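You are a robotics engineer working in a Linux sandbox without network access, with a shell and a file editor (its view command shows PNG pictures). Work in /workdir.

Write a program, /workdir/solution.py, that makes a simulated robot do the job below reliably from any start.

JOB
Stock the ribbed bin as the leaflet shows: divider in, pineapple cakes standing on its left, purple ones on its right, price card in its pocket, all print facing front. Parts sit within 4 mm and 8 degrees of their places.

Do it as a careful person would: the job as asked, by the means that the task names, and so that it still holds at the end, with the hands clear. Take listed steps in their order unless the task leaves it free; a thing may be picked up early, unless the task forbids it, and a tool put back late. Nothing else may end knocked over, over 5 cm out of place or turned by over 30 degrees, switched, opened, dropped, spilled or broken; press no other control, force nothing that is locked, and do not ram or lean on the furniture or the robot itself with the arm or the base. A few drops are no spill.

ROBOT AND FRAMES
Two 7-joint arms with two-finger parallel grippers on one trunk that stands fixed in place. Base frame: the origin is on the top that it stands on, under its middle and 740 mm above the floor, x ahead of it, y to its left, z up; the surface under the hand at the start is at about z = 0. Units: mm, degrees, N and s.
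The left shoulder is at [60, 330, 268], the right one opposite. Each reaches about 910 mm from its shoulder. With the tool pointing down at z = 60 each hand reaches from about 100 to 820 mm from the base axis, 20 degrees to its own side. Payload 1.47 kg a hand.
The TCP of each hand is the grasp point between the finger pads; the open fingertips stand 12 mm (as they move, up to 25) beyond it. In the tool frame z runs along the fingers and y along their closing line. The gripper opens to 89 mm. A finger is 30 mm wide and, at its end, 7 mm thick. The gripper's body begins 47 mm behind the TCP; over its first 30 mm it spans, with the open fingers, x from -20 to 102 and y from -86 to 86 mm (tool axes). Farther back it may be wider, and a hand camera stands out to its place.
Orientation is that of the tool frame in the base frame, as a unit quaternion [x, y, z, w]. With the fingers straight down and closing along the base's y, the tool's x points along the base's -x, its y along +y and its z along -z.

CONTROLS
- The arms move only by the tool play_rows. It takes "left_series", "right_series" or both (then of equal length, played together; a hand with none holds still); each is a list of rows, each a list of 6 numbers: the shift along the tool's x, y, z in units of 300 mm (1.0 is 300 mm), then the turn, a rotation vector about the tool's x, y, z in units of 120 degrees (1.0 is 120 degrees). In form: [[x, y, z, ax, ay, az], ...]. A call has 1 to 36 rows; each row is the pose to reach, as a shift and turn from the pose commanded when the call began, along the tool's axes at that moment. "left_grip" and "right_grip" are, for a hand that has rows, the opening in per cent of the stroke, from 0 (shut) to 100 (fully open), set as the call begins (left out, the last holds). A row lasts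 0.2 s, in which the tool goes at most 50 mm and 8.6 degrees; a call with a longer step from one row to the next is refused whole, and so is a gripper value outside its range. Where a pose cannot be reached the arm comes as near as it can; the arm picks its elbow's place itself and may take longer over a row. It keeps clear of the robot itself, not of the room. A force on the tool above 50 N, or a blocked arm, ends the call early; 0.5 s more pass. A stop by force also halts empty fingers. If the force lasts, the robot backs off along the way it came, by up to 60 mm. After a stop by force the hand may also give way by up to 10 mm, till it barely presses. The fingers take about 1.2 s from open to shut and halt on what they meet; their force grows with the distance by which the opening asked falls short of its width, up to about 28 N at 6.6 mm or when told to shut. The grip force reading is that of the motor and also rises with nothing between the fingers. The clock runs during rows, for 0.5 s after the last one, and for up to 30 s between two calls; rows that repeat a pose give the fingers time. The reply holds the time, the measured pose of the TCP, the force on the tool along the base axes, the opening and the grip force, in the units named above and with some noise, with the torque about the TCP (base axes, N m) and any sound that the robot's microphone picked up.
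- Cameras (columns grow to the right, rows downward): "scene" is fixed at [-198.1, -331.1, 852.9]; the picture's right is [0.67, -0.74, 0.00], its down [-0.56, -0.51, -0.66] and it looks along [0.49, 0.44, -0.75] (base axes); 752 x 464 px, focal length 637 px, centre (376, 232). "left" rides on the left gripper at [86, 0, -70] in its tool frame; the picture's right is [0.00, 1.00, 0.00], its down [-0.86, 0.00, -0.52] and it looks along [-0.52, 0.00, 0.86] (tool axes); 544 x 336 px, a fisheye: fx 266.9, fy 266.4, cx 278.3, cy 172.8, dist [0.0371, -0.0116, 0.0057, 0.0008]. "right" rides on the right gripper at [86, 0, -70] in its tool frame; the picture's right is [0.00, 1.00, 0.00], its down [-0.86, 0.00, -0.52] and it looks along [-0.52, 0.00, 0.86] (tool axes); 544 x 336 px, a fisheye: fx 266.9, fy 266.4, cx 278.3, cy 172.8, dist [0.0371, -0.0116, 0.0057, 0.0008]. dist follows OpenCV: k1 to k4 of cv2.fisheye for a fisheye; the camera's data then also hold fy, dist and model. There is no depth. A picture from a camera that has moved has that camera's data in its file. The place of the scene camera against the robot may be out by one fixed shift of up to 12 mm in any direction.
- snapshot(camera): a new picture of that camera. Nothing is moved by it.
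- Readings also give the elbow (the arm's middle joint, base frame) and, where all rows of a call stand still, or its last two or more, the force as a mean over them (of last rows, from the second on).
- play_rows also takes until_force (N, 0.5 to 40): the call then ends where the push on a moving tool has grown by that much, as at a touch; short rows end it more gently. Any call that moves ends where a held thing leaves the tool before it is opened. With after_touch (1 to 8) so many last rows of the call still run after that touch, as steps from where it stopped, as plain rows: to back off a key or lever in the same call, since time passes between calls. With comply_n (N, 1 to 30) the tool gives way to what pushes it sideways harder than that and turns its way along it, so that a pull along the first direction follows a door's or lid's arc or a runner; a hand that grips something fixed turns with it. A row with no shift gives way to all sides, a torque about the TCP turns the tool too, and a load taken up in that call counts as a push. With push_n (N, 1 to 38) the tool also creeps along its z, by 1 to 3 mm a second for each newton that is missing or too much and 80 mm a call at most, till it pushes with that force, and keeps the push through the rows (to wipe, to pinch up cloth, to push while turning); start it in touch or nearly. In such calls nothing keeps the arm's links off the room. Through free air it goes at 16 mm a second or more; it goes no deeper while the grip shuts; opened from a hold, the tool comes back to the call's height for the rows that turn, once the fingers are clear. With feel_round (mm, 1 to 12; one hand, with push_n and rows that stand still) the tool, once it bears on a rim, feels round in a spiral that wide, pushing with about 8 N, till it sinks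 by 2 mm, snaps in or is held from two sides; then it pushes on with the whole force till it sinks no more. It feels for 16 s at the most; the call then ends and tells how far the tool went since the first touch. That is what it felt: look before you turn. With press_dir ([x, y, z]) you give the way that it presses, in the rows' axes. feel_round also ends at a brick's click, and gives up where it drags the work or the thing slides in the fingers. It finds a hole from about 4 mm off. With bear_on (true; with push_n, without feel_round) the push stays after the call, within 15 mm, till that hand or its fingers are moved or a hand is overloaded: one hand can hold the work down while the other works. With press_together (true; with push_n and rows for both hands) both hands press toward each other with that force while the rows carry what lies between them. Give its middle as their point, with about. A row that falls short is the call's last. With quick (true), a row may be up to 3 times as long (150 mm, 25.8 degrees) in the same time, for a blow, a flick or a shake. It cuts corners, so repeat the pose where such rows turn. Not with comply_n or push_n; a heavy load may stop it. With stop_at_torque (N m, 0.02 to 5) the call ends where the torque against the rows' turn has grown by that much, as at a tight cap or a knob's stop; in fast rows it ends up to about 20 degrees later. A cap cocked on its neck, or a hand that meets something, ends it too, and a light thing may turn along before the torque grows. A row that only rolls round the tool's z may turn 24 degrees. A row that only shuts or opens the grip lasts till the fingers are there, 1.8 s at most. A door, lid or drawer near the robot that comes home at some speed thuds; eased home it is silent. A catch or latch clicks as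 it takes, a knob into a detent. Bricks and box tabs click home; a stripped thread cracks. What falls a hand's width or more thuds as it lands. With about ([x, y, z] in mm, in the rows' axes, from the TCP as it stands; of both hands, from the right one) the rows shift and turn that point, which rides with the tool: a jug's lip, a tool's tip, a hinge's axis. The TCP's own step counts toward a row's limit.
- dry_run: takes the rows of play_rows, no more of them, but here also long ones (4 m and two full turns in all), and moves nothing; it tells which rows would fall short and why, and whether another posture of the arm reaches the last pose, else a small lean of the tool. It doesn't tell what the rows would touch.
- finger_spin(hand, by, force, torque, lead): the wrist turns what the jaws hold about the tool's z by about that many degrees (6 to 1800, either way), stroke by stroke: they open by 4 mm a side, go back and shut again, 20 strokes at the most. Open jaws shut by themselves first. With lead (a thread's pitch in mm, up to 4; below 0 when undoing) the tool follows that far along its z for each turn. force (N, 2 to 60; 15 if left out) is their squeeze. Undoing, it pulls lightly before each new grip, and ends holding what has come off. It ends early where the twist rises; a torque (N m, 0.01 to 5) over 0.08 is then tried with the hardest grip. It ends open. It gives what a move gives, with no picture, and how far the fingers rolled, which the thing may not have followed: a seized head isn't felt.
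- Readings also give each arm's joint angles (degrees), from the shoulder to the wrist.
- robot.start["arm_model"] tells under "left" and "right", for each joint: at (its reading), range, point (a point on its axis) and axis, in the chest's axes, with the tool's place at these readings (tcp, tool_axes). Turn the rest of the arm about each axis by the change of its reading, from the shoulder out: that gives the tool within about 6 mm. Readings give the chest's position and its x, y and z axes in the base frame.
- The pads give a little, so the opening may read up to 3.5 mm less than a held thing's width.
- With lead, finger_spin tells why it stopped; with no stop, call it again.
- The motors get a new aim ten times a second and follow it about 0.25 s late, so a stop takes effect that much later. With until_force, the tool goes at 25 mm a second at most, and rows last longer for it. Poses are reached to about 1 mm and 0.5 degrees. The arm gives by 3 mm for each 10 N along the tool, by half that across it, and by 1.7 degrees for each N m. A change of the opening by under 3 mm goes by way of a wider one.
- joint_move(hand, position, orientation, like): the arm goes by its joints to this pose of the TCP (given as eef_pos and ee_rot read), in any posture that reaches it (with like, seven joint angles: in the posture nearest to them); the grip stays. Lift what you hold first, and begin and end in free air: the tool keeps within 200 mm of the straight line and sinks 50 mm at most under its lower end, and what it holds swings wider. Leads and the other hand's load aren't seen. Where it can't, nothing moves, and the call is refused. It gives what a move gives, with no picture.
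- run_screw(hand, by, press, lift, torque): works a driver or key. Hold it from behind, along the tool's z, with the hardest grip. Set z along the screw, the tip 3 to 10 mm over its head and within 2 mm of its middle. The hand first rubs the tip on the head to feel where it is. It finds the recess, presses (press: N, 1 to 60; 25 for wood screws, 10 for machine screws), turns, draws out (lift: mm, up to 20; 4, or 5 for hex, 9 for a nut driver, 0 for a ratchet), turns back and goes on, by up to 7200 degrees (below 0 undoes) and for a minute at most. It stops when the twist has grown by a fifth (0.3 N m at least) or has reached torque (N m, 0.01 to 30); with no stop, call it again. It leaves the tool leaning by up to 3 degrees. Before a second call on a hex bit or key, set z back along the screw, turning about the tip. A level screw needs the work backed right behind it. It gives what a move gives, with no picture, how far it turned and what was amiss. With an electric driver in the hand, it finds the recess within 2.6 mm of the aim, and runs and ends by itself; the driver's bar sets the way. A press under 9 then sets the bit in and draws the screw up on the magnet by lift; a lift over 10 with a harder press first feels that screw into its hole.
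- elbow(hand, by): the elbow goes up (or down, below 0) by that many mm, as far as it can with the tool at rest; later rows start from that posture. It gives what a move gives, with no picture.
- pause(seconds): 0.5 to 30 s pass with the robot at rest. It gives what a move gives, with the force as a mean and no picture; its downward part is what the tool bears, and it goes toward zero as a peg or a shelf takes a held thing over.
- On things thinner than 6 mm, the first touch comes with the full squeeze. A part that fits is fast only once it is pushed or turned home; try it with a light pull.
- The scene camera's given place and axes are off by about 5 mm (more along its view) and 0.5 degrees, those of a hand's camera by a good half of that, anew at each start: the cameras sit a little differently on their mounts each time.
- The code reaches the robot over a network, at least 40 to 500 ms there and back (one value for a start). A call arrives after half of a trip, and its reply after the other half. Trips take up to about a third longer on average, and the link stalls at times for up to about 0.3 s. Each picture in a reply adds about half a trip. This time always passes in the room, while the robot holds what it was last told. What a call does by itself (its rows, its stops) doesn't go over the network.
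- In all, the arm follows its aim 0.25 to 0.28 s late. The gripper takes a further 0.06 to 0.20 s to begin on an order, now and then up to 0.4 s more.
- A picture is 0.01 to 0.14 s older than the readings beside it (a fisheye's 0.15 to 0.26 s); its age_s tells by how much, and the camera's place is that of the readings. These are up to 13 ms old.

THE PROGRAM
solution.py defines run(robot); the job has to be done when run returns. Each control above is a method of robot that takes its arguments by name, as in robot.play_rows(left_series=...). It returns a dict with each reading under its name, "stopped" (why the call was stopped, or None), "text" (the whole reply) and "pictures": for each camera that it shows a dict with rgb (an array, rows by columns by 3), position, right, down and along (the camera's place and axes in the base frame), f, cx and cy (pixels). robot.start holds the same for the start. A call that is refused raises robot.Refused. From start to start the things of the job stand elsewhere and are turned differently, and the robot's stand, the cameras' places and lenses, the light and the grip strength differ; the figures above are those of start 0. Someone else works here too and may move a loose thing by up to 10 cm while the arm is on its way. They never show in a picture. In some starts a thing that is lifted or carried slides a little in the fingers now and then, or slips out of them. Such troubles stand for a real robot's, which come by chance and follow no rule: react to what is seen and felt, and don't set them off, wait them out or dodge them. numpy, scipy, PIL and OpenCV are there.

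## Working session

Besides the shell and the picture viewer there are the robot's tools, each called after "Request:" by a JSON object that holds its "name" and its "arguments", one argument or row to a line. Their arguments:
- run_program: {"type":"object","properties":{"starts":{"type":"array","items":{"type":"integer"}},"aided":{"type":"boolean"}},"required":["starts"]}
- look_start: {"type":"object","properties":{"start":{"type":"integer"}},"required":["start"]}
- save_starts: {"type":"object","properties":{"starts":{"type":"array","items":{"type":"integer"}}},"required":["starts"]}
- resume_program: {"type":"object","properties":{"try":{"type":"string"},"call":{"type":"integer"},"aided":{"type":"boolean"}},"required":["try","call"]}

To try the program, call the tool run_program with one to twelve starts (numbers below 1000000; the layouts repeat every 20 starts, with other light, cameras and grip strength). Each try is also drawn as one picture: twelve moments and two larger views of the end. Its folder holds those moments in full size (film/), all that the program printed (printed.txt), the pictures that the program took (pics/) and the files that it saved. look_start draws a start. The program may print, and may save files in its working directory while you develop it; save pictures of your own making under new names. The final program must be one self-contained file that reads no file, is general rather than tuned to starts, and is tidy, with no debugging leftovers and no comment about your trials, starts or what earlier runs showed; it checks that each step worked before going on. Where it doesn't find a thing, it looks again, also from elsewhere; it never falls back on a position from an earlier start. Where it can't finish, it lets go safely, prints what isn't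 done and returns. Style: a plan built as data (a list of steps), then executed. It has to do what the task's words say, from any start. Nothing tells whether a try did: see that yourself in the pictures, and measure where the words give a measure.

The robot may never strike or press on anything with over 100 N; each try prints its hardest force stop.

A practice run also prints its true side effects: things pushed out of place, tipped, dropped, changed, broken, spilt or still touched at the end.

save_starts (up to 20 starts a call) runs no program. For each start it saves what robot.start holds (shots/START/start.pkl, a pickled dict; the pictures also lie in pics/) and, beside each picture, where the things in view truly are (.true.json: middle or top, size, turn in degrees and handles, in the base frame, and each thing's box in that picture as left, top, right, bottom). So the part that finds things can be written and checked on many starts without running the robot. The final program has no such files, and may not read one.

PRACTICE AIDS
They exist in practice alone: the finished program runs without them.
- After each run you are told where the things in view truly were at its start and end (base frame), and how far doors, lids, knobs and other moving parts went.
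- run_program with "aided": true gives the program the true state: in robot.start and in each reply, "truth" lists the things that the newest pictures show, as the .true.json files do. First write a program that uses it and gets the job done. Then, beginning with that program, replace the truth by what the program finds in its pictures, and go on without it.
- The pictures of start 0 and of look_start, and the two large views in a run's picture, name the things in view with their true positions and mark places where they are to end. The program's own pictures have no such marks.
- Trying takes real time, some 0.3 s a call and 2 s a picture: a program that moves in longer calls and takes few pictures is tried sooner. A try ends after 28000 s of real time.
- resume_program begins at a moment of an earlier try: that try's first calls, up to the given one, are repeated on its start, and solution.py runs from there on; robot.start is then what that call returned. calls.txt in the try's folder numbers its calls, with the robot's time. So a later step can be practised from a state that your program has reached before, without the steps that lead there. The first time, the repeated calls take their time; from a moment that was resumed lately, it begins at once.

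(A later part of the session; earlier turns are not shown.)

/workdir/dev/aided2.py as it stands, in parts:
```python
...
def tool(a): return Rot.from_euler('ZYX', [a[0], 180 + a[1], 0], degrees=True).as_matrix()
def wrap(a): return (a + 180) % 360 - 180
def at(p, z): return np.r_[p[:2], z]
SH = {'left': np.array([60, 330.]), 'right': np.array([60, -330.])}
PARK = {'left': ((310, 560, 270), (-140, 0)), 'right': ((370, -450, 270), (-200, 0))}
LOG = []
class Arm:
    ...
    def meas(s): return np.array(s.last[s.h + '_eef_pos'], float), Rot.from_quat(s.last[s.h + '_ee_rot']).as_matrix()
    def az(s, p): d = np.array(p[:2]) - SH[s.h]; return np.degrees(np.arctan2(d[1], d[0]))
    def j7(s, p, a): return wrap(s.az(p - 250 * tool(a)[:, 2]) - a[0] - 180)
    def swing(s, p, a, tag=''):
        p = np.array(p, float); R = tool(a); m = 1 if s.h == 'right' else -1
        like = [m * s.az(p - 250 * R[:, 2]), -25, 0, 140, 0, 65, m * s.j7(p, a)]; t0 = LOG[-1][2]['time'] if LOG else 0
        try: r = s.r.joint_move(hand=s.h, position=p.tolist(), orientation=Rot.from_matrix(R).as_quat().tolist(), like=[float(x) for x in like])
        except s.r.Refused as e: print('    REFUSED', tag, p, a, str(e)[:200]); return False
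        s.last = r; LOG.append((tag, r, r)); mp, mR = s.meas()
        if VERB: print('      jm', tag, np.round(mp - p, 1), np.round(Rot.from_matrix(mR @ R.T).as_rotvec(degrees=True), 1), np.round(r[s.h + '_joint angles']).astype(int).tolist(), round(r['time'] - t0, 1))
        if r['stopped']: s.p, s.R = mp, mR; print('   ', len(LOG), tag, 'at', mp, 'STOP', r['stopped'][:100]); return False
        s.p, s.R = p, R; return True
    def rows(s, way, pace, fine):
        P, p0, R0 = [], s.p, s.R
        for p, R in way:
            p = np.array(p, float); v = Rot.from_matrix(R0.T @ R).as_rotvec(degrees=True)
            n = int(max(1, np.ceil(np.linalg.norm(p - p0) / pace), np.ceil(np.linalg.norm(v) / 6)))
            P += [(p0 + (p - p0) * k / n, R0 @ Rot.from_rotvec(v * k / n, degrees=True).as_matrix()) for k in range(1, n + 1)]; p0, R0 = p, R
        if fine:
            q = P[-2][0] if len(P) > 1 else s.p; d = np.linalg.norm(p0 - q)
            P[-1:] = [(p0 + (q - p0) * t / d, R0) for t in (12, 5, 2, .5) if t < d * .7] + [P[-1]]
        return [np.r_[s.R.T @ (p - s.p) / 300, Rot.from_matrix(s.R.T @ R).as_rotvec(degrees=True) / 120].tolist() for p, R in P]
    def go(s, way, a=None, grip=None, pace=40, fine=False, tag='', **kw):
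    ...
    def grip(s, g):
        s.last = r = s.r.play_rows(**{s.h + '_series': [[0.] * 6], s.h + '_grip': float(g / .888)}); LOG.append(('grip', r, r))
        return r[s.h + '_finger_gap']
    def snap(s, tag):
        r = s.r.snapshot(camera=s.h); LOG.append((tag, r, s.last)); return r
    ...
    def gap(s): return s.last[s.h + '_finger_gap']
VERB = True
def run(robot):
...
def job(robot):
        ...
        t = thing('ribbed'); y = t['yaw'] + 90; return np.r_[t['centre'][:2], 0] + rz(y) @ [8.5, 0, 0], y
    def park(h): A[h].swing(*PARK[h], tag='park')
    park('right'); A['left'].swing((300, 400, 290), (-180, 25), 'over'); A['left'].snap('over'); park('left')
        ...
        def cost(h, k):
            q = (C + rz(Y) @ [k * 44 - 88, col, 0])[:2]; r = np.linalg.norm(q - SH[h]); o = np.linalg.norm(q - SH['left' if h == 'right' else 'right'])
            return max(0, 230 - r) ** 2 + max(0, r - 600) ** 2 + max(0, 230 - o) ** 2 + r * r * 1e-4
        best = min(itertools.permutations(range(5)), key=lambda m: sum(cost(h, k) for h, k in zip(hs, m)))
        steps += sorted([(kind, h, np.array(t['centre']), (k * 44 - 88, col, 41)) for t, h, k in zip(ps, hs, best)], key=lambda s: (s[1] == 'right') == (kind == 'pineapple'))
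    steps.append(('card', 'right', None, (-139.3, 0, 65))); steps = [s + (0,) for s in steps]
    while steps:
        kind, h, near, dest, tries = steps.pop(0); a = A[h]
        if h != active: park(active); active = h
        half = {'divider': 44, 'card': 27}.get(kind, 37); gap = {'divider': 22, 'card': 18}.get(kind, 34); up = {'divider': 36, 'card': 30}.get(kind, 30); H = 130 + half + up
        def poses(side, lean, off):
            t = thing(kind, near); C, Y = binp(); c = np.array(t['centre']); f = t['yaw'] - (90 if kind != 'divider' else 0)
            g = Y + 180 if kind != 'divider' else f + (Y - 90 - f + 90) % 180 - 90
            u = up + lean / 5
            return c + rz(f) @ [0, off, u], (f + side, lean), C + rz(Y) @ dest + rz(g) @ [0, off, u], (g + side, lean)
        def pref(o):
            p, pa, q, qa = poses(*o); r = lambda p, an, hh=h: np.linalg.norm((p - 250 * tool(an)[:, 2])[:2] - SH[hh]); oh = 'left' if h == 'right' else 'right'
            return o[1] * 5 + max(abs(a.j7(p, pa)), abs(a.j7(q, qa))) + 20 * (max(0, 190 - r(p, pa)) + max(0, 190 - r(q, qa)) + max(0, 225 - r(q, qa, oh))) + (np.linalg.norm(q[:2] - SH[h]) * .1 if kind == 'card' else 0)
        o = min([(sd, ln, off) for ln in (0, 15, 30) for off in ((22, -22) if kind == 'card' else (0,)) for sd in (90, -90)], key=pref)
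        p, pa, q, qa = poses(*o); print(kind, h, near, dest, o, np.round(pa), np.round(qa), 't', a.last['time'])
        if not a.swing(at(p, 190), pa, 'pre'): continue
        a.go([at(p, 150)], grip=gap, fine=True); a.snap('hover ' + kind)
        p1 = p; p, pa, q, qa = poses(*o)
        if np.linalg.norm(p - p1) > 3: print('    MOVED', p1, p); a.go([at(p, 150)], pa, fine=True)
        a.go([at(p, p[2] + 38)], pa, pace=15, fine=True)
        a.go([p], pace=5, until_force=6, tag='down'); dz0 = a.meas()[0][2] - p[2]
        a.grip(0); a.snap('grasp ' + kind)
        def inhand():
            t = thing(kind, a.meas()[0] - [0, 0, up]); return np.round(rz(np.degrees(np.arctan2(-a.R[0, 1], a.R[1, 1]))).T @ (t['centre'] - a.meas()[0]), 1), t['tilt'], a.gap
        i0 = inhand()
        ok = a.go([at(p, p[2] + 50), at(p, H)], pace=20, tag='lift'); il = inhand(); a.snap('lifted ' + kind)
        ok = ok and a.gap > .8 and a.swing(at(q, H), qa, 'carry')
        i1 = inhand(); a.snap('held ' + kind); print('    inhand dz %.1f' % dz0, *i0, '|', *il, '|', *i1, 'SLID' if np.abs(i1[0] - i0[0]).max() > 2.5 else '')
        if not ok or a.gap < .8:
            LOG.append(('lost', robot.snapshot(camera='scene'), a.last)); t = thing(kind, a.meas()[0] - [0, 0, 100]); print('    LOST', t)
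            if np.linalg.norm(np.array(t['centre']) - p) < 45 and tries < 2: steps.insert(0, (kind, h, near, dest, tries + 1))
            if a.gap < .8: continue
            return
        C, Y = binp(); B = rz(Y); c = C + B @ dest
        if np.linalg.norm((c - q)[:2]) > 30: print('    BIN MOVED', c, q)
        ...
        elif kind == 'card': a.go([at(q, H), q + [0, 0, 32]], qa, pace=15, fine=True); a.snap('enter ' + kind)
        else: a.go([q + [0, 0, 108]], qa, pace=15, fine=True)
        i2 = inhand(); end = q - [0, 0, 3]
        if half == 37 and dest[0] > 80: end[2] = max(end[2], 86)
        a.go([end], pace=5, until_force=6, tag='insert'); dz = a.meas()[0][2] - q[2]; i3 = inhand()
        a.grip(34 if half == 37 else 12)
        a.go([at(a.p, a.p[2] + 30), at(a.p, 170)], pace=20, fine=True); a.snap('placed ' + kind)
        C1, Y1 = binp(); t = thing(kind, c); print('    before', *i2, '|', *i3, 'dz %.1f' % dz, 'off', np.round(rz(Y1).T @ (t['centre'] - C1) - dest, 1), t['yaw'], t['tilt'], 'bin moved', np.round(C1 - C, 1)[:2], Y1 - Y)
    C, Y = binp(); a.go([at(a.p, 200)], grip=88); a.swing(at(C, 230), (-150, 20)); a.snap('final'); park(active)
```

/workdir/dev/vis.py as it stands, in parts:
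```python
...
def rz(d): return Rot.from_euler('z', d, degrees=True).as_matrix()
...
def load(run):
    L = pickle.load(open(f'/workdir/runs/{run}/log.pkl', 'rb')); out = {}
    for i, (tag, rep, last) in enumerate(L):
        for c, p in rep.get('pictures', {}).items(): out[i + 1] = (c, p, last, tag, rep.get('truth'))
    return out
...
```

```bash
cd /workdir; grep -v '^end' runs/011_start215/printed.txt | cut -c1-200
```

```text
      jm park [ 0.1 -0.2 -0.3] [-0.1  0.2 -0.1] [-20, -28, -1, 136, -1, 72, 0] 3.5
      jm over [-0.1 -0.1 -0.2] [-0.  0. -0.] [-24, -71, -1, 162, 10, 67, -26] 4.3
      jm park [-0.1  0.3 -0.4] [-0.3  0.  -0.1] [-42, -27, 0, 135, 0, 71, -3] 2.3
      jm over [-0.3  0.2  0.1] [-0.2 -0.1 -0. ] [46, -58, 0, 156, -20, 65, 52] 2.1
      jm tray [-0.2 -0.3  0. ] [-0.1  0.1 -0.1] [52, -20, 0, 142, 0, 58, -37] 3.2
      jm tray [-1.  -0.1 -0.2] [-0.1  0.1 -0.1] [46, -2, -7, 125, 0, 58, -50] 2.3
      jm cal [-0.1 -0.9  0.2] [-0.1 -0.1 -0.3] [64, 13, 1, 108, 5, 50, -28] 2.4
      jm cal [-0.1  0.2 -0.2] [ 0.3 -0.   0. ] [68, 16, 1, 103, -11, 56, 65] 3.7
      jm cal [-0.2 -0.1 -0.4] [0.  0.1 0. ] [61, 21, 2, 95, 10, 66, -102] 4.5
      jm park [-0.7 -0.5 -0.4] [-0.1 -0.1 -0. ] [-20, -29, -1, 137, 0, 72, -1] 3.3
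      jm tray [ 0.5 -0.2 -0.1] [0.2 0.  0.2] [-22, -49, -1, 161, -1, 69, -112] 3.0
      jm tray [ 0.   0.1 -0.1] [-0.   0.3 -0.2] [-11, -20, -4, 141, -2, 58, -104] 1.7
      jm cal [-0.6 -0.1 -0.3] [ 0.1 -0.2 -0.4] [34, -34, -7, 151, 3, 69, -133] 2.1
      jm cal [-0.  -0.  -0.1] [ 0.2 -0.3  0.1] [35, -50, 0, 164, -5, 58, 28] 4.3
      jm cal [0.1 0.5 0.1] [-0.2 -0.2  0.1] [24, -46, 0, 160, 11, 61, -70] 3.0
10 packs
divider left None (-4, 0, 48) (-90, 0, 0) [-180.    0.] [-192.    0.] t 45.7
      jm pre [-0.7  0.3 -0.2] [-0.2 -0.1 -0. ] [-28, -24, -7, 146, -3, 57, -33] 2.4
      jm carry [-1.1 -0.4 -0.3] [0.2 0.1 0.1] [32, -42, 0, 155, 0, 67, 20] 2.4
    inhand dz 0.2 [ -0.7   0.2 -36.2] 0 2.7 | [ -1.    0.3 -36.2] 0 2.7 | [ -0.6  -0.4 -35.7] 0 2.7 
    before [ -0.6  -0.  -36.1] 0 2.7 | [ -0.1   0.1 -36.1] 0 2.7 dz 0.4 off [-0.4 -0.1 -0. ] -102.0 0 bin moved [0. 0.] 0.0
pineapple left [423. 425.  45.] (0, 54, 41) (90, 0, 0) [-90.   0.] [258.   0.] t 70.9
      jm pre [-0.7 -0.3 -0.2] [-0.2 -0.  -0. ] [-20, -16, 5, 140, 2, 56, 74] 3.0
      jm carry [-0.2  0.  -0.2] [-0.2  0.   0.2] [19, -44, 2, 158, 1, 65, 98] 2.0
    inhand dz -0.2 [ -0.5   0.  -29.9] 90 30.1 | [ -1.2   0.2 -29.7] 90 30.1 | [ -1.    0.5 -29.8] 90 30.1 
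    before [ -1.   -0.  -29.5] 90 30.1 | [ -1.   -0.6 -30.1] 90 30.1 dz 0.3 off [-0.5 -0.2 -0. ] -102.0 90 bin moved [0. 0.] 0.0
pineapple left [335. 425.  45.] (44, 54, 41) (-90, 0, 0) [-90.   0.] [78.  0.] t 98.4
      jm pre [-0.2  0.7 -0.7] [-0.2 -0.  -0.1] [-31, -35, 11, 154, 7, 60, 64] 2.1
      jm carry [-0.2 -0.3  0.7] [-0.3 -0.2  0.1] [30, -34, -10, 152, -6, 61, -77] 3.9
    inhand dz 12.8 [  0.6  -0.5 -42.9] 91 30.3 | [  0.7  -0.3 -43. ] 91 30.3 | [  0.5  -0.5 -42.7] 91 30.3 
    before [  0.8  -0.4 -43. ] 91 30.3 | [  0.2   0.  -42.9] 90 30.3 dz 0.2 off [-1.6 -0.2 -0. ] -102.0 93 bin moved [0. 0.] 0.0
pineapple left [291. 425.  45.] (88, 54, 41) (90, 0, 0) [-90.   0.] [258.   0.] t 124.9
      jm pre [0.1 0.5 0.1] [-0.1  0.2 -0.1] [-23, -45, 0, 160, 0, 65, 67] 4.0
      jm carry [-0.2  0.2  0.4] [-0.3 -0.1 -0.2] [14, -23, 4, 145, 2, 58, 94] 2.7
    inhand dz 0.4 [  0.3  -0.2 -30.2] 90 29.9 | [  0.5  -0.1 -29.6] 91 29.9 | [ -0.1   0.6 -30.4] 91 29.9 
    before [ -0.4   0.  -30.5] 91 29.9 | [ -0.3   0.3 -30.5] 91 29.9 dz 15.1 off [-0.7  0.1 -0. ] -102.0 90 bin moved [1. 0.] 0.0
      jm park [-0.1  0.   0.1] [-0.2 -0.2 -0.1] [-42, -27, 0, 136, 0, 71, -3] 3.1
pineapple right [379. -45.  45.] (-44, 54, 41) (90, 15, 0) [-90.  15.] [258.  15.] t 31.6
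      jm pre [-0.3  0.7 -0.1] [ 0.  -0.1  0.1] [29, -11, 8, 138, 19, 45, -66] 2.1
      jm carry [-0.3 -0.1 -0.1] [ 0.1 -0.2  0. ] [68, 18, 3, 103, 1, 44, -8] 2.3
    inhand dz -0.2 [  0.1   0.2 -32.8] 90 30.0 | [ -0.2   0.1 -33.3] 90 30.0 | [  0.1  -0.2 -32.9] 90 30.0 
    before [  0.3  -0.  -32.7] 90 30.0 | [ -0.5  -0.1 -32.7] 90 30.0 dz -0.2 off [ 0.1  1.9 -0. ] -102.0 90 bin moved [0. 0.] 0.0
pineapple right [291. -45.  45.] (-88, 54, 41) (90, 30, 0) [-90.  30.] [258.  30.] t 181.7
      jm pre [ 0.1 -0.3 -0.1] [-0.  -0.2 -0. ] [51, -31, -8, 160, 32, 34, -71] 2.6
    118 lift at [290.6 -45.1 181.7] STOP stopped in row 7 (right hand): the held thing left the tool; the commanded pose is now the measured  []
    inhand dz 4.8 [  0.3  -0.3 -41. ] 90 30.0 | [  -1.1   -0.6 -136.7] 94 0.1 | [  -1.1   -0.6 -136.7] 94 0.1 SLID
    LOST {'name': 'pineapple cake pack', 'centre': [290.0, -44.0, 45.0], 'size': [96.0, 74.0, 30.0], 'yaw': -90.0, 'tilt': 94, 'foot_top_z': [7.0, 83.0]}
pineapple right [291. -45.  45.] (-88, 54, 41) (90, 30, 0) [-90.  30.] [258.  30.] t 194.4
      jm pre [-0.2 -0.4  0.1] [ 0.1 -0.1 -0. ] [51, -31, -8, 160, 32, 34, -71] 1.8
    REFUSED carry [213.46449705 259.34894986 197.        ] (258.0, 30) it found no way there; nothing moved
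    inhand dz 0.2 [  0.5  -0.  -36.3] 91 29.9 | [  0.2   0.1 -35.9] 91 29.9 | [  0.2   0.1 -35.9] 91 29.9 
    LOST {'name': 'pineapple cake pack', 'centre': [290.0, -45.0, 161.0], 'size': [96.0, 74.0, 30.0], 'yaw': -90.0, 'tilt': 91, 'foot_top_z': [123.0, 198.0]}
```

```bash
cd /workdir; sed -i "s/print('end\\\\n' \* 400)/print('=' * 1500)/" dev/aided2.py; grep -n "1500" dev/aided2.py | head; grep -v '^end' runs/011_start0/printed.txt | grep -v ' jm ' | cut -c1-170; ls runs/011_start0/film
```

```text
59:    finally: pickle.dump(LOG, open('log.pkl', 'wb')); print('=' * 1500)
10 packs
divider left None (-4, 0, 48) (-90, 0, 0) [-180.    0.] [-189.    0.] t 50.0
    inhand dz 0.8 [ -0.5   0.5 -36.4] 0 2.8 | [  0.1   0.2 -37. ] 0 2.8 | [  0.2   0.2 -36.5] 0 2.8 
    before [  0.1   0.2 -36.8] 0 2.8 | [ -0.7  -0.  -36.4] 0 3.4 dz -0.1 off [ 0.6 -0.2  0. ] -99.0 0 bin moved [0. 0.] 0.0
pineapple left [373. 325.  45.] (-44, 54, 41) (-90, 0, 0) [-270.    0.] [81.  0.] t 79.5
    inhand dz 0.1 [ -0.4   0.3 -30. ] 90 29.8 | [ -0.5  -0.5 -29.9] 90 29.8 | [ -0.9   0.4 -29.9] 90 29.8 
    before [ -0.1  -0.5 -29.5] 90 29.8 | [ -0.8  -0.2 -30.1] 90 29.8 dz 0.2 off [-0.2 -0.9  0. ] -99.0 90 bin moved [0. 0.] 0.0
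pineapple left [285. 325.  45.] (0, 54, 41) (-90, 0, 0) [-90.   0.] [81.  0.] t 110.2
    inhand dz 12.3 [  0.4  -0.8 -42.3] 91 30.1 | [  0.5   0.2 -42.7] 91 30.1 | [  0.4  -0.4 -42.2] 91 30.1 
    before [  0.3  -0.2 -42.2] 91 30.1 | [  0.6  -0.5 -42.3] 90 30.1 dz 0.1 off [1.1 0.2 0. ] -99.0 90 bin moved [0. 0.] 0.0
pineapple left [241. 325.  45.] (-88, 54, 41) (90, 15, 0) [-90.  15.] [261.  15.] t 142.4
    inhand dz 0.9 [ -0.2   0.4 -32.9] 91 30.0 | [  0.2   0.1 -32.5] 91 30.0 | [  0.3  -0.2 -32.7] 91 30.0 
    before [ -0.7   0.3 -32.8] 91 30.0 | [  0.1   0.2 -35.6] 90 30.0 dz 2.9 off [ 0.2 -0.8  0. ] -99.0 90 bin moved [0. 0.] 0.0
pineapple right [ 329. -145.   45.] (44, 54, 41) (90, 0, 0) [-90.   0.] [261.   0.] t 33.8
    inhand dz -0.5 [ -0.4  -0.7 -29.7] 89 29.9 | [ -0.8  -0.5 -29.8] 89 29.9 | [ -0.3  -0.1 -29.6] 89 29.9 
    before [ -0.7  -0.4 -29.3] 89 29.9 | [ -0.8   0.2 -29.6] 89 29.9 dz 0.0 off [-0.6  1.8  0. ] -99.0 90 bin moved [0. 0.] 0.0
pineapple right [ 241. -145.   45.] (88, 54, 41) (90, 0, 0) [-90.   0.] [261.   0.] t 207.1
    inhand dz 12.7 [  0.1  -0.6 -42.9] 90 29.9 | [ -0.3   0.  -42.6] 90 29.9 | [  0.1   0.3 -43.4] 90 29.9 
    before [  0.7   0.2 -43.3] 90 29.9 | [  0.7   0.5 -43.2] 90 29.9 dz 0.8 off [-0.6 -1.3  0. ] -99.0 90 bin moved [1. 0.] 0.0
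purple right [ 373. -145.   45.] (0, -54, 41) (90, 0, 0) [-90.   0.] [261.   0.] t 237.7
    inhand dz -0.5 [  1.   -0.4 -29.9] 89 30.0 | [  1.5  -0.5 -30.1] 89 30.0 | [  0.8   0.2 -30.2] 90 30.0 
    before [  1.1   0.1 -30. ] 90 30.0 | [  0.9   0.3 -29.7] 90 30.0 dz -0.5 off [ 0.1 -0.3  0. ] -99.0 90 bin moved [0. 0.] 0.0
purple right [ 285. -145.   45.] (44, -54, 41) (90, 0, 0) [-90.   0.] [261.   0.] t 268.8
    inhand dz 0.2 [ -0.3  -0.1 -30.4] 90 29.9 | [ -0.2  -0.1 -30.8] 90 29.9 | [ -0.7  -0.5 -30. ] 90 29.9 
    before [ -0.2   0.5 -30.8] 90 29.9 | [ -0.4  -0.4 -30.5] 90 29.9 dz 0.5 off [-0.3 -0.5  0. ] -99.0 90 bin moved [0. 0.] 0.0
purple right [ 197. -145.   45.] (88, -54, 41) (90, 0, 0) [90.  0.] [261.   0.] t 299.7
    inhand dz -0.2 [ -1.4  -0.5 -29.8] 89 30.0 | [ -1.3  -0.5 -30. ] 89 30.0 | [ -1.5  -0.6 -30.1] 89 30.0 
    before [ -1.1  -0.4 -30. ] 89 30.0 | [ -1.6  -0.2 -30. ] 89 30.0 dz 15.9 off [-0.8 -0.7  0. ] -99.0 92 bin moved [0. 0.] 0.0
purple left [329. 325.  45.] (-88, -54, 41) (-90, 0, 0) [-270.    0.] [81.  0.] t 178.3
    inhand dz -0.4 [ -0.6   0.  -30.3] 89 30.1 | [ -0.7   0.1 -29.8] 89 30.1 | [ -0.3  -0.4 -30.5] 89 30.1 
    before [ -0.2   0.7 -29.9] 89 30.1 | [ -1.1   0.4 -30.4] 90 30.1 dz -0.1 off [ 0.1 -1.1  0. ] -99.0 90 bin moved [0. 0.] 0.0
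purple left [197. 325.  45.] (-44, -54, 41) (90, 30, 0) [-90.  30.] [261.  30.] t 364.4
    inhand dz -0.4 [  0.5  -0.3 -36. ] 91 30.1 | [  0.8  -0.4 -35.5] 91 30.1 | [  1.3  -0.4 -36.3] 91 30.1 
    before [  0.4   0.3 -35.5] 91 30.1 | [  1.1  -0.2 -35.9] 90 30.1 dz -0.4 off [1.4 1.  0. ] -99.0 88 bin moved [0. 0.] 0.0
card right None (-139.3, 0, 65) (90, 0, 22) [-180.    0.] [261.   0.] t 335.3
    REFUSED carry [128.36880682 109.73248453 187.        ] (261.0, 0) it found no way there; nothing moved
    inhand dz -0.6 [-22.4  -0.3 -29.4] 0 1.7 | [-22.5  -0.1 -29.7] 0 1.7 | [-22.5  -0.1 -29.7] 0 1.7 
    LOST {'name': 'sleeved price card', 'centre': [286.0, -247.0, 159.0], 'size': [90.0, 2.0, 54.0], 'yaw': 180.0, 'tilt': 0, 'foot_top_z': [132.0, 186.0]}

00_0s.png
01_19s.png
02_37s.png
03_61s.png
04_91s.png
05_122s.png
06_147s.png
07_189s.png
08_241s.png
09_300s.png
10_354s.png
11_416s.png
```

View /workdir/runs/011_start0/film.png

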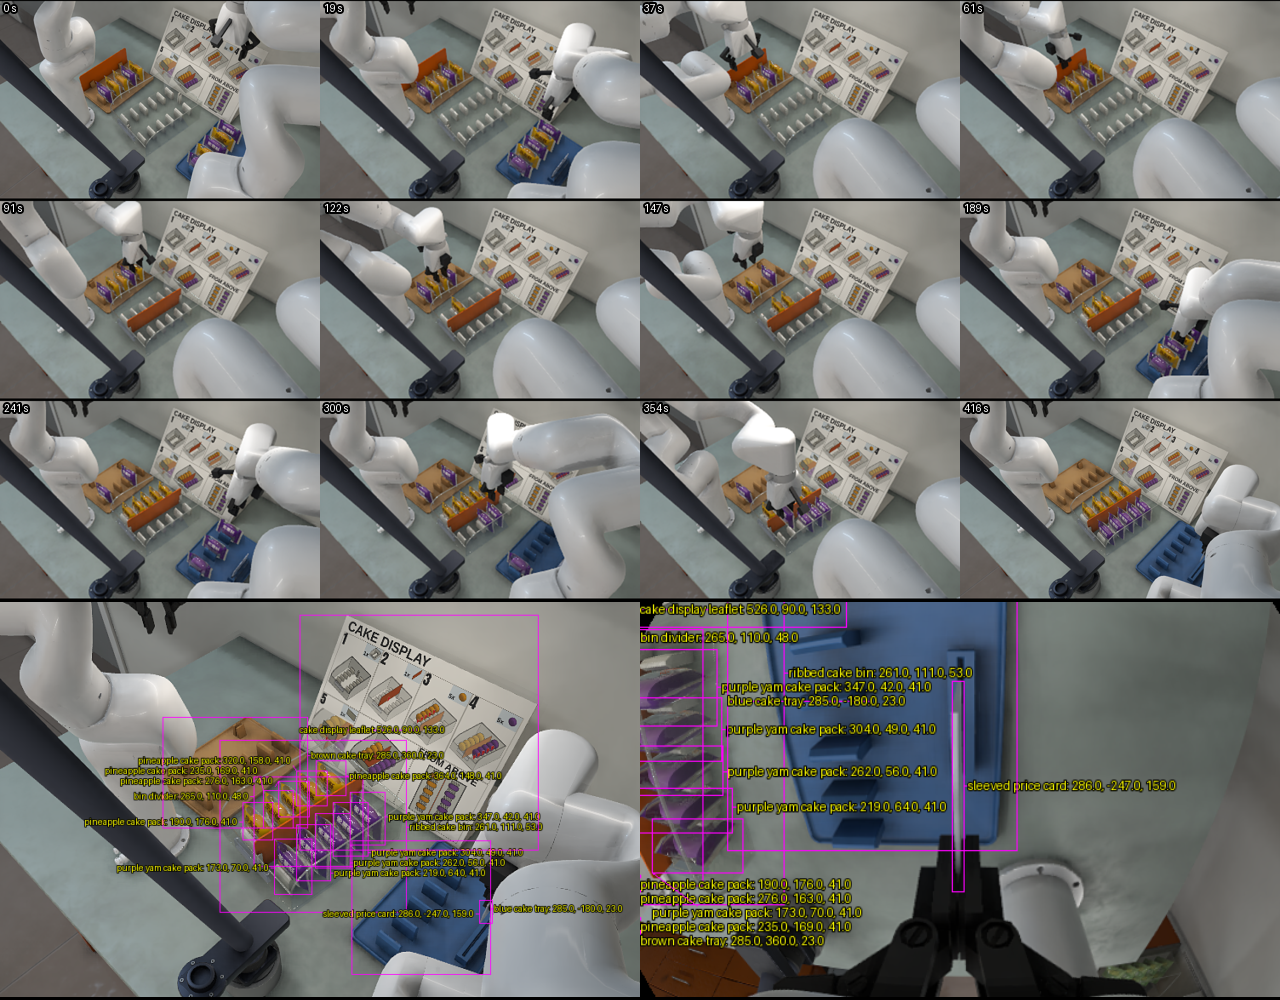

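```bash
cd /workdir/dev; cat > lay.py <<'E'
import json,glob,numpy as np
from vis import rz
def layout(i):
    T={}
    for f in glob.glob(f'/workdir/shots/{i}/pics/*.true.json'):
        j=json.load(open(f)); j=j if isinstance(j,list) else j.get('things',j)
        for t in j: T[t['name']]=t
    return T
def binp(t): y=t['yaw']+90; return np.r_[t['centre'][:2],0]+rz(y)@[8.5,0,0],y
if __name__=='__main__':
  for i in range(20):
    T=layout(i); C,Y=binp(T['ribbed cake bin']); P=lambda x,y:np.round((C+rz(Y)@[x,y,0])[:2]).astype(int)
    d=lambda p:[int(np.linalg.norm(p-s)) for s in ([60,330],[60,-330],[0,0])]
    print(i,P(0,0),round(Y),'FL',P(-88,54),d(P(-88,54)),'FR',P(-88,-54),d(P(-88,-54)),'card',P(-139,0),d(P(-139,0)),[T[k]['centre'][:2] for k in T if 'tray' in k or 'leaf' in k])
E
python lay.py
```

```text
0 [268 110] -9 FL [190 177] [200, 523, 259] FR [173  70] [283, 415, 186] card [131 131] [211, 466, 185] [[526.0, 90.0], [285.0, -180.0]]
1 [364 126] -5 FL [282 188] [263, 563, 338] FR [272  80] [327, 461, 283] card [226 138] [253, 496, 264] [[626.0, 140.0], [379.0, 438.0], [385.0, -130.0]]
2 [367   6] 6 FL [274  50] [352, 436, 278] FR [286 -57] [448, 354, 291] card [229  -9] [378, 362, 229] [[385.0, -280.0], [377.0, 251.0], [626.0, -10.0]]
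3 [325 118] -4 FL [241 178] [236, 539, 299] FR [234  71] [312, 437, 244] card [187 128] [238, 475, 226] [[335.0, -130.0], [582.0, 125.0], [335.0, 410.0]]
4 [359 137] -9 FL [281 204] [254, 577, 347] FR [264  97] [309, 473, 281] card [222 158] [236, 514, 272] [[626.0, 140.0], [374.0, 427.0], [375.0, -129.0]]
5 [292 150] -11 FL [216 220] [190, 571, 308] FR [196 114] [255, 464, 226] card [156 177] [180, 516, 235] [[582.0, 154.0], [335.0, 410.0], [335.0, -130.0]]
6 [355 151] 8 FL [261 192] [243, 559, 324] FR [276  85] [326, 467, 288] card [218 132] [253, 488, 254] [[634.0, 130.0], [377.0, 420.0], [378.0, -125.0]]
7 [341 114] -9 FL [263 181] [251, 549, 319] FR [246  74] [316, 444, 256] card [204 135] [242, 486, 244] [[385.0, -180.0], [385.0, 360.0], [631.0, 101.0]]
8 [339 163] -5 FL [257 225] [223, 588, 341] FR [247 117] [283, 484, 273] card [201 175] [209, 524, 266] [[385.0, -80.0], [374.0, 463.0], [626.0, 190.0]]
9 [302 183] 13 FL [204 216] [183, 564, 297] FR [229 111] [276, 472, 254] card [167 152] [207, 493, 225] [[576.0, 190.0], [335.0, -80.0], [325.0, 462.0]]
10 [270  83] 8 FL [176 124] [236, 468, 215] FR [191  17] [339, 370, 191] card [133  64] [275, 400, 147] [[530.0, 79.0], [276.0, 393.0], [285.0, -180.0]]
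11 [238  40] 14 FL [140  71] [271, 408, 156] FR [166 -34] [379, 314, 169] card [103   6] [326, 338, 103] [[526.0, 40.0], [285.0, -230.0], [285.0, 310.0]]
12 [322 105] 3 FL [232 155] [245, 514, 279] FR [237  47] [333, 416, 241] card [184  98] [263, 445, 208] [[576.0, 90.0], [335.0, -180.0], [335.0, 360.0]]
13 [367 -41] 4 FL [276   6] [389, 399, 276] FR [ 283 -101] [485, 319, 300] card [229 -51] [416, 326, 234] [[380.0, 252.0], [385.0, -280.0], [626.0, -10.0]]
14 [266 163] -5 FL [184 225] [162, 568, 290] FR [174 117] [241, 461, 209] card [128 175] [169, 509, 216] [[530.0, 118.0], [285.0, -130.0]]
15 [287 188] -12 FL [212 259] [167, 608, 334] FR [190 154] [218, 501, 244] card [151 217] [145, 554, 264] [[335.0, 460.0], [576.0, 190.0], [335.0, -80.0]]
16 [367 144] -5 FL [285 206] [256, 581, 351] FR [275  98] [316, 478, 291] card [229 156] [242, 514, 277] [[381.0, 420.0], [385.0, -130.0], [626.0, 140.0]]
17 [371 201] -9 FL [293 268] [241, 641, 397] FR [276 161] [274, 536, 319] card [234 222] [204, 578, 322] [[385.0, -80.0], [385.0, 460.0], [632.0, 170.0]]
18 [330 149] 198 FL [430 125] [422, 586, 447] FR [397 228] [352, 651, 457] card [462 192] [425, 658, 500] [[626.0, 140.0], [380.0, 421.0], [385.0, -130.0]]
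19 [308   4] 15 FL [209  34] [331, 393, 211] FR [237 -71] [438, 313, 247] card [174 -32] [379, 319, 176] [[576.0, -10.0], [335.0, -280.0], [332.0, 291.0]]
```

```bash
cd /workdir/dev; sed -n '1,/^def job/p' aided2.py | head -n -1 > head.py; cat > e2.py <<'E'
BINS = {0: (268, 110, -9), 5: (292, 150, -11), 9: (302, 183, 13), 10: (270, 83, 8), 11: (238, 40, 14), 14: (266, 163, -5), 15: (287, 188, -12), 19: (308, 4, 15)}
def job(robot):
    A = {h: Arm(robot, h) for h in SH}; res = {}
    for h, o in (('right', 'left'), ('left', 'right')):
        A[o].swing(*PARK[o]); a = A[h]
        for side in (-90, 90):
            a.swing((330, -80 if h == 'right' else 200, 200), (side, 0))
            y0 = -180 - a.j7(a.p, (side, 0)) + a.az(a.p)
            for k, (x, y, Y) in BINS.items():
                for name, d in (('c+', (-139, 22, 95)), ('c-', (-139, -22, 95)), ('FL', (-88, 54, 72)), ('FR', (-88, -54, 72))):
                    q = np.array([x, y, 0]) + rz(Y) @ d
                    for lean in (0, 15, 30):
                        R = tool((side + Y, lean)); rows = [np.r_[a.R.T @ (p - a.p) / 300, Rot.from_matrix(a.R.T @ R).as_rotvec(degrees=True) / 120].tolist() for p in (at(q, 195), q)]
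                        t = robot.dry_run(**{h + '_series': rows})['text']
                        c = 'Y' if t.startswith('every') else 'a' if 'another posture of the arm reaches' in t else 'b' if 'body' in t else 'o' if 'other arm' in t else 'j'
                        res[k, name, h, side, lean] = (c, t)
    pickle.dump(res, open('res.pkl', 'wb'))
E
cat head.py e2.py > ../solution.py
```

```text
(no output)
```

Request:
{"name": "run_program", "arguments": {
  "starts": [0],
  "aided": true
}}

```text
start 0: the program ran to its end; ended at 171 s after 390 calls; force stops 0; side effects: none; picture: runs/012_start0/film.png
truly, at the start (base frame, mm): ribbed cake bin middle [260.0, 111.0, 53.0], turned -99.0 degrees; bin divider middle [285.0, 426.0, 52.0], turned -90.0 degrees; sleeved price card middle [285.0, -245.0, 37.0], turned -180.0 degrees; purple yam cake pack middle [197.0, 325.0, 45.0], turned -90.0 degrees; pineapple cake pack middle [241.0, 325.0, 45.0], turned -90.0 degrees; pineapple cake pack middle [285.0, 325.0, 45.0], turned 90.0 degrees; purple yam cake pack middle [329.0, 325.0, 45.0], turned -90.0 degrees; pineapple cake pack middle [373.0, 325.0, 45.0], turned -90.0 degrees; purple yam cake pack middle [197.0, -145.0, 45.0], turned 90.0 degrees; pineapple cake pack middle [241.0, -145.0, 45.0], turned -90.0 degrees; purple yam cake pack middle [285.0, -145.0, 45.0], turned -90.0 degrees; pineapple cake pack middle [329.0, -145.0, 45.0], turned -90.0 degrees; purple yam cake pack middle [373.0, -145.0, 45.0], turned -90.0 degrees; cake display leaflet middle [526.0, 90.0, 133.0], turned -90.0 degrees; blue cake tray middle [285.0, -180.0, 23.0], turned -90.0 degrees
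truly, at the end (base frame, mm): ribbed cake bin middle [260.0, 111.0, 53.0], turned -99.0 degrees; bin divider middle [285.0, 426.0, 52.0], turned -90.0 degrees; sleeved price card middle [285.0, -245.0, 37.0], turned -180.0 degrees; purple yam cake pack middle [197.0, 325.0, 45.0], turned -90.0 degrees; pineapple cake pack middle [241.0, 325.0, 45.0], turned -90.0 degrees; pineapple cake pack middle [285.0, 325.0, 45.0], turned 90.0 degrees; purple yam cake pack middle [329.0, 325.0, 45.0], turned -90.0 degrees; pineapple cake pack middle [373.0, 325.0, 45.0], turned -90.0 degrees; pineapple cake pack middle [241.0, -145.0, 45.0], turned -90.0 degrees; purple yam cake pack middle [285.0, -145.0, 45.0], turned -90.0 degrees; pineapple cake pack middle [329.0, -145.0, 45.0], turned -90.0 degrees; purple yam cake pack middle [373.0, -145.0, 45.0], turned -90.0 degrees; cake display leaflet middle [526.0, 90.0, 133.0], turned -90.0 degrees; brown cake tray middle [285.0, 360.0, 23.0], turned -90.0 degrees; blue cake tray middle [285.0, -180.0, 23.0], turned -90.0 degrees
      jm  [ 0.   0.  -0.3] [ 0.2  0.1 -0. ] [-43, -27, 0, 136, 0, 71, -3] 3.1
      jm  [-0.4 -0.4 -0.2] [-0.2 -0.  -0. ] [35, -18, 8, 140, 3, 58, -49] 2.9
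      jm  [0.2 0.1 0.1] [ 0.2 -0.   0. ] [41, -18, 2, 140, 1, 58, 132] 42.1
      jm  [-0.2 -0.3 -0.3] [0.  0.2 0.2] [-20, -28, -1, 136, 0, 72, -1] 40.5
      jm  [ 0.   0.2 -0.2] [ 0.  -0.  -0.1] [20, -33, 6, 151, 3, 62, 113] 3.4
      jm  [0.1 0.3 0. ] [-0.1 -0.1  0. ] [35, -33, -9, 151, -6, 62, -60] 41.8
============================================================================================================================================================================================================================================================================================================================================================================================================================================================================================================================================================================================================================================================================================================================================================================================================================================================================================================================================================================================================================================================================================================================================================================================================================================================================================================================================================================================================================================================================================================================================================
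```

```bash
cd /workdir/dev; python - <<'E'
import pickle
r=pickle.load(open('../runs/012_start0/res.pkl','rb'))
print('      R-90 R+90 L-90 L+90')
for k in (0,5,9,10,11,14,15,19):
    print('%2d'%k,' | '.join(n+' '+' '.join(''.join(r[k,n,h,s,l][0] for l in(0,15,30)) for h in('right','left') for s in(-90,90)) for n in('c+','c-','FL','FR')))
for k in [(11,'c-','right',-90,0),(11,'c+','right',-90,0),(11,'c+','left',90,0),(15,'c-','right',-90,0),(15,'FL','right',90,0),(15,'FL','left',90,0)]: print(k,r[k][1][:260])
E
```

```text
      R-90 R+90 L-90 L+90
 0 c+ aaY aoo YYY Yaa | c- aYY Yoo YYY YYa | FL YYY Yoo YYY YYa | FR YYY YYY YYY YYY
 5 c+ oaa ooo YYY Yaa | c- aaY Yoo YYY Yaa | FL aaY aaa YYY YYY | FR YYY YYY YYY YYY
 9 c+ aaa aoo YYY Yab | c- aYY Yoo YYY YYa | FL aYY Yoo YYY Yaa | FR YYY YYY YYY YYY
10 c+ YYY YYo YYY YYa | c- YYY YYo YYY YYY | FL aYY Yoo YYY YYa | FR YYY YYY YYY YYY
11 c+ YYY YYa YYY YYY | c- YYY YYY YYY YYY | FL YYY YYo YYY YYa | FR YYY YYY YYY YYY
14 c+ ooo ooo aYY Ybb | c- aaa aoo YYY Yab | FL oaa ooo YYY Yaa | FR YYY YYo YYY YYa
15 c+ ooo ooo aYY abb | c- oao ooo YYY Yaa | FL oaa aao YYY YYY | FR YYY YYa YYY YYa
19 c+ YYY YYY YYY YYY | c- YYY YYY YYY YYY | FL YYY YYY YYY YYY | FR YYY YYY YYY YYY
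(11, 'c-', 'right', -90, 0) every row is in reach
(11, 'c+', 'right', -90, 0) every row is in reach
(11, 'c+', 'left', 90, 0) every row is in reach
(15, 'c-', 'right', -90, 0) right hand would fall short: row 1, 2 (row 1: the arm would meet the other arm; short by 35.0 mm and 1.0 degrees; no clear posture reaches the last pose from here; it does with the tool turned by [3.0, 15.0, 0.0] degrees about the base axes)
(15, 'FL', 'right', 90, 0) right hand would fall short: row 1, 2 (row 1: the arm would meet the other arm; short by 61.0 mm and 3.0 degrees; another posture of the arm reaches the last pose)
(15, 'FL', 'left', 90, 0) every row is in reach
```

```bash
cd /workdir/dev; python - <<'E'
s=open('aided2.py').read()
s=s.replace("VERB = True","VERB = False")
s=s.replace("    def rows(s, way, pace, fine):",'''    def line(s, legs, pace, turn):
        p0, R0 = s.p, s.R; y0 = np.degrees(np.arctan2(-R0[0, 1], R0[1, 1])); a0 = np.array([y0, np.degrees(np.arcsin(R0[2, 0]))]); out = []
        a0[0] = s.az(p0) - 180 - wrap(s.az(p0) - 180 - y0)
        for p, a in legs:
            p = np.array(p, float); a = np.array([s.az(p) - 180 - wrap(s.az(p) - 180 - a[0]), a[1]])
            n = int(max(1, np.ceil(np.linalg.norm(p - p0) / pace), np.ceil(np.linalg.norm(a - a0) / turn)))
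            out += [(p0 + (p - p0) * k / n, a0 + (a - a0) * k / n) for k in range(1, n + 1)]; p0, a0 = p, a
        return out
    def dry(s, legs):
        t = s.r.dry_run(**{s.h + '_series': [np.r_[s.R.T @ (p - s.p) / 300, Rot.from_matrix(s.R.T @ tool(a)).as_rotvec(degrees=True) / 120].tolist() for p, a in s.line(legs, 400, 50)]})['text']
        if not t.startswith('every'): print('   no', t[:170])
        return t.startswith('every')
    def travel(s, p, a, tag=''):
        if s.swing(p, a, tag): return True
        if s.last['stopped'] and s.moved: return False
        P = s.line([(p, a)], 400, 90)
        for k, (q, b) in enumerate(P):
            if not s.go([q], b, tag=tag, fine=k == len(P) - 1): return False
        return True
    def rows(s, way, pace, fine):''')
s=s.replace("        try: r = s.r.joint_move","        s.moved = False\n        try: r = s.r.joint_move").replace("s.last = r; LOG.append((tag, r, r)); mp, mR","s.moved = True; s.last = r; LOG.append((tag, r, r)); mp, mR")
s=s.replace("A[h].swing(*PARK[h], tag='park')","A[h].travel(*PARK[h], tag='park')")
s=s.replace("        if h != active: park(active); active = h\n","")
a=s.index("        def pref(o):"); b=s.index("        a.go([at(p, 150)], grip=gap")
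s=s[:a]+'''        def pref(o):
            hh = o[0]; p, pa, q, qa = poses(*o[1:]); oh = 'left' if hh == 'right' else 'right'; c = o[2] * 5 + max(abs(A[hh].j7(p, pa)), abs(A[hh].j7(q, qa))) + 100 * (hh != h)
            for x, an in ((p, pa), (q, qa)):
                R = tool(an); d = lambda v, k: np.linalg.norm((x + R @ v)[:2] - SH[k])
                c += 20 * (max(0, 188 - d([0, 0, -250], hh)) + max(0, 228 - d([0, 0, -250], oh)) + max(0, 135 - d([100, 0, -60], oh)) + max(0, 100 - d([100, 0, -60], hh)) + max(0, d([0, 0, 0], hh) - 740))
            return c + (np.linalg.norm(q[:2] - SH[hh]) * .1 if kind == 'card' else 0)
        for o in sorted([(hh, sd, ln, off) for hh in SH for ln in (0, 15, 30) for off in ((22, -22) if kind == 'card' else (0,)) for sd in (90, -90)], key=pref)[:6]:
            if o[0] != active: park(active); active = o[0]
            a = A[active]; p, pa, q, qa = poses(*o[1:]); print(kind, near, dest, o, np.round(pa), np.round(qa), round(pref(o)), 't', LOG[-1][2]['time'])
            if not a.travel(at(p, 190), pa, 'pre'): continue
            a.go([at(p, 150)], grip=gap, fine=True)
            if a.dry([(p, pa), (at(p, H), pa), (at(q, H), qa), (q, qa)]): break
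            a.go([at(p, 190)])
        else: print('SKIP'); continue
        o = o[1:]; a.snap('hover ' + kind)
'''+s[s.index("        p1 = p; p, pa, q, qa"):]
s=s.replace("a.go([p], pace=5, until_force=6, tag='down'); dz0","""a.go([p], pace=5, until_force=6, tag='down')
        if half == 37 and a.meas()[0][2] > p[2] + 3:
            z1 = a.meas()[0][2]; a.go([at(p, z1 + 4)], grip=46); a.grip(32); a.go([p], pace=4, until_force=6, tag='down'); print('    spread at', z1)
        dz0""")
s=s.replace("a.swing(at(q, H), qa, 'carry')","a.travel(at(q, H), qa, 'carry')").replace(".get(kind, 34)",".get(kind, 33.5)")
s=s.replace("a.swing(at(C, 230), (-150, 20))","a.travel(at(C, 230), (-150, 20))")
open('aided3.py','w').write(s)
E
cp aided3.py ../solution.py; python -c "import ast;ast.parse(open('aided3.py').read())"
```

```text
(no output)
```

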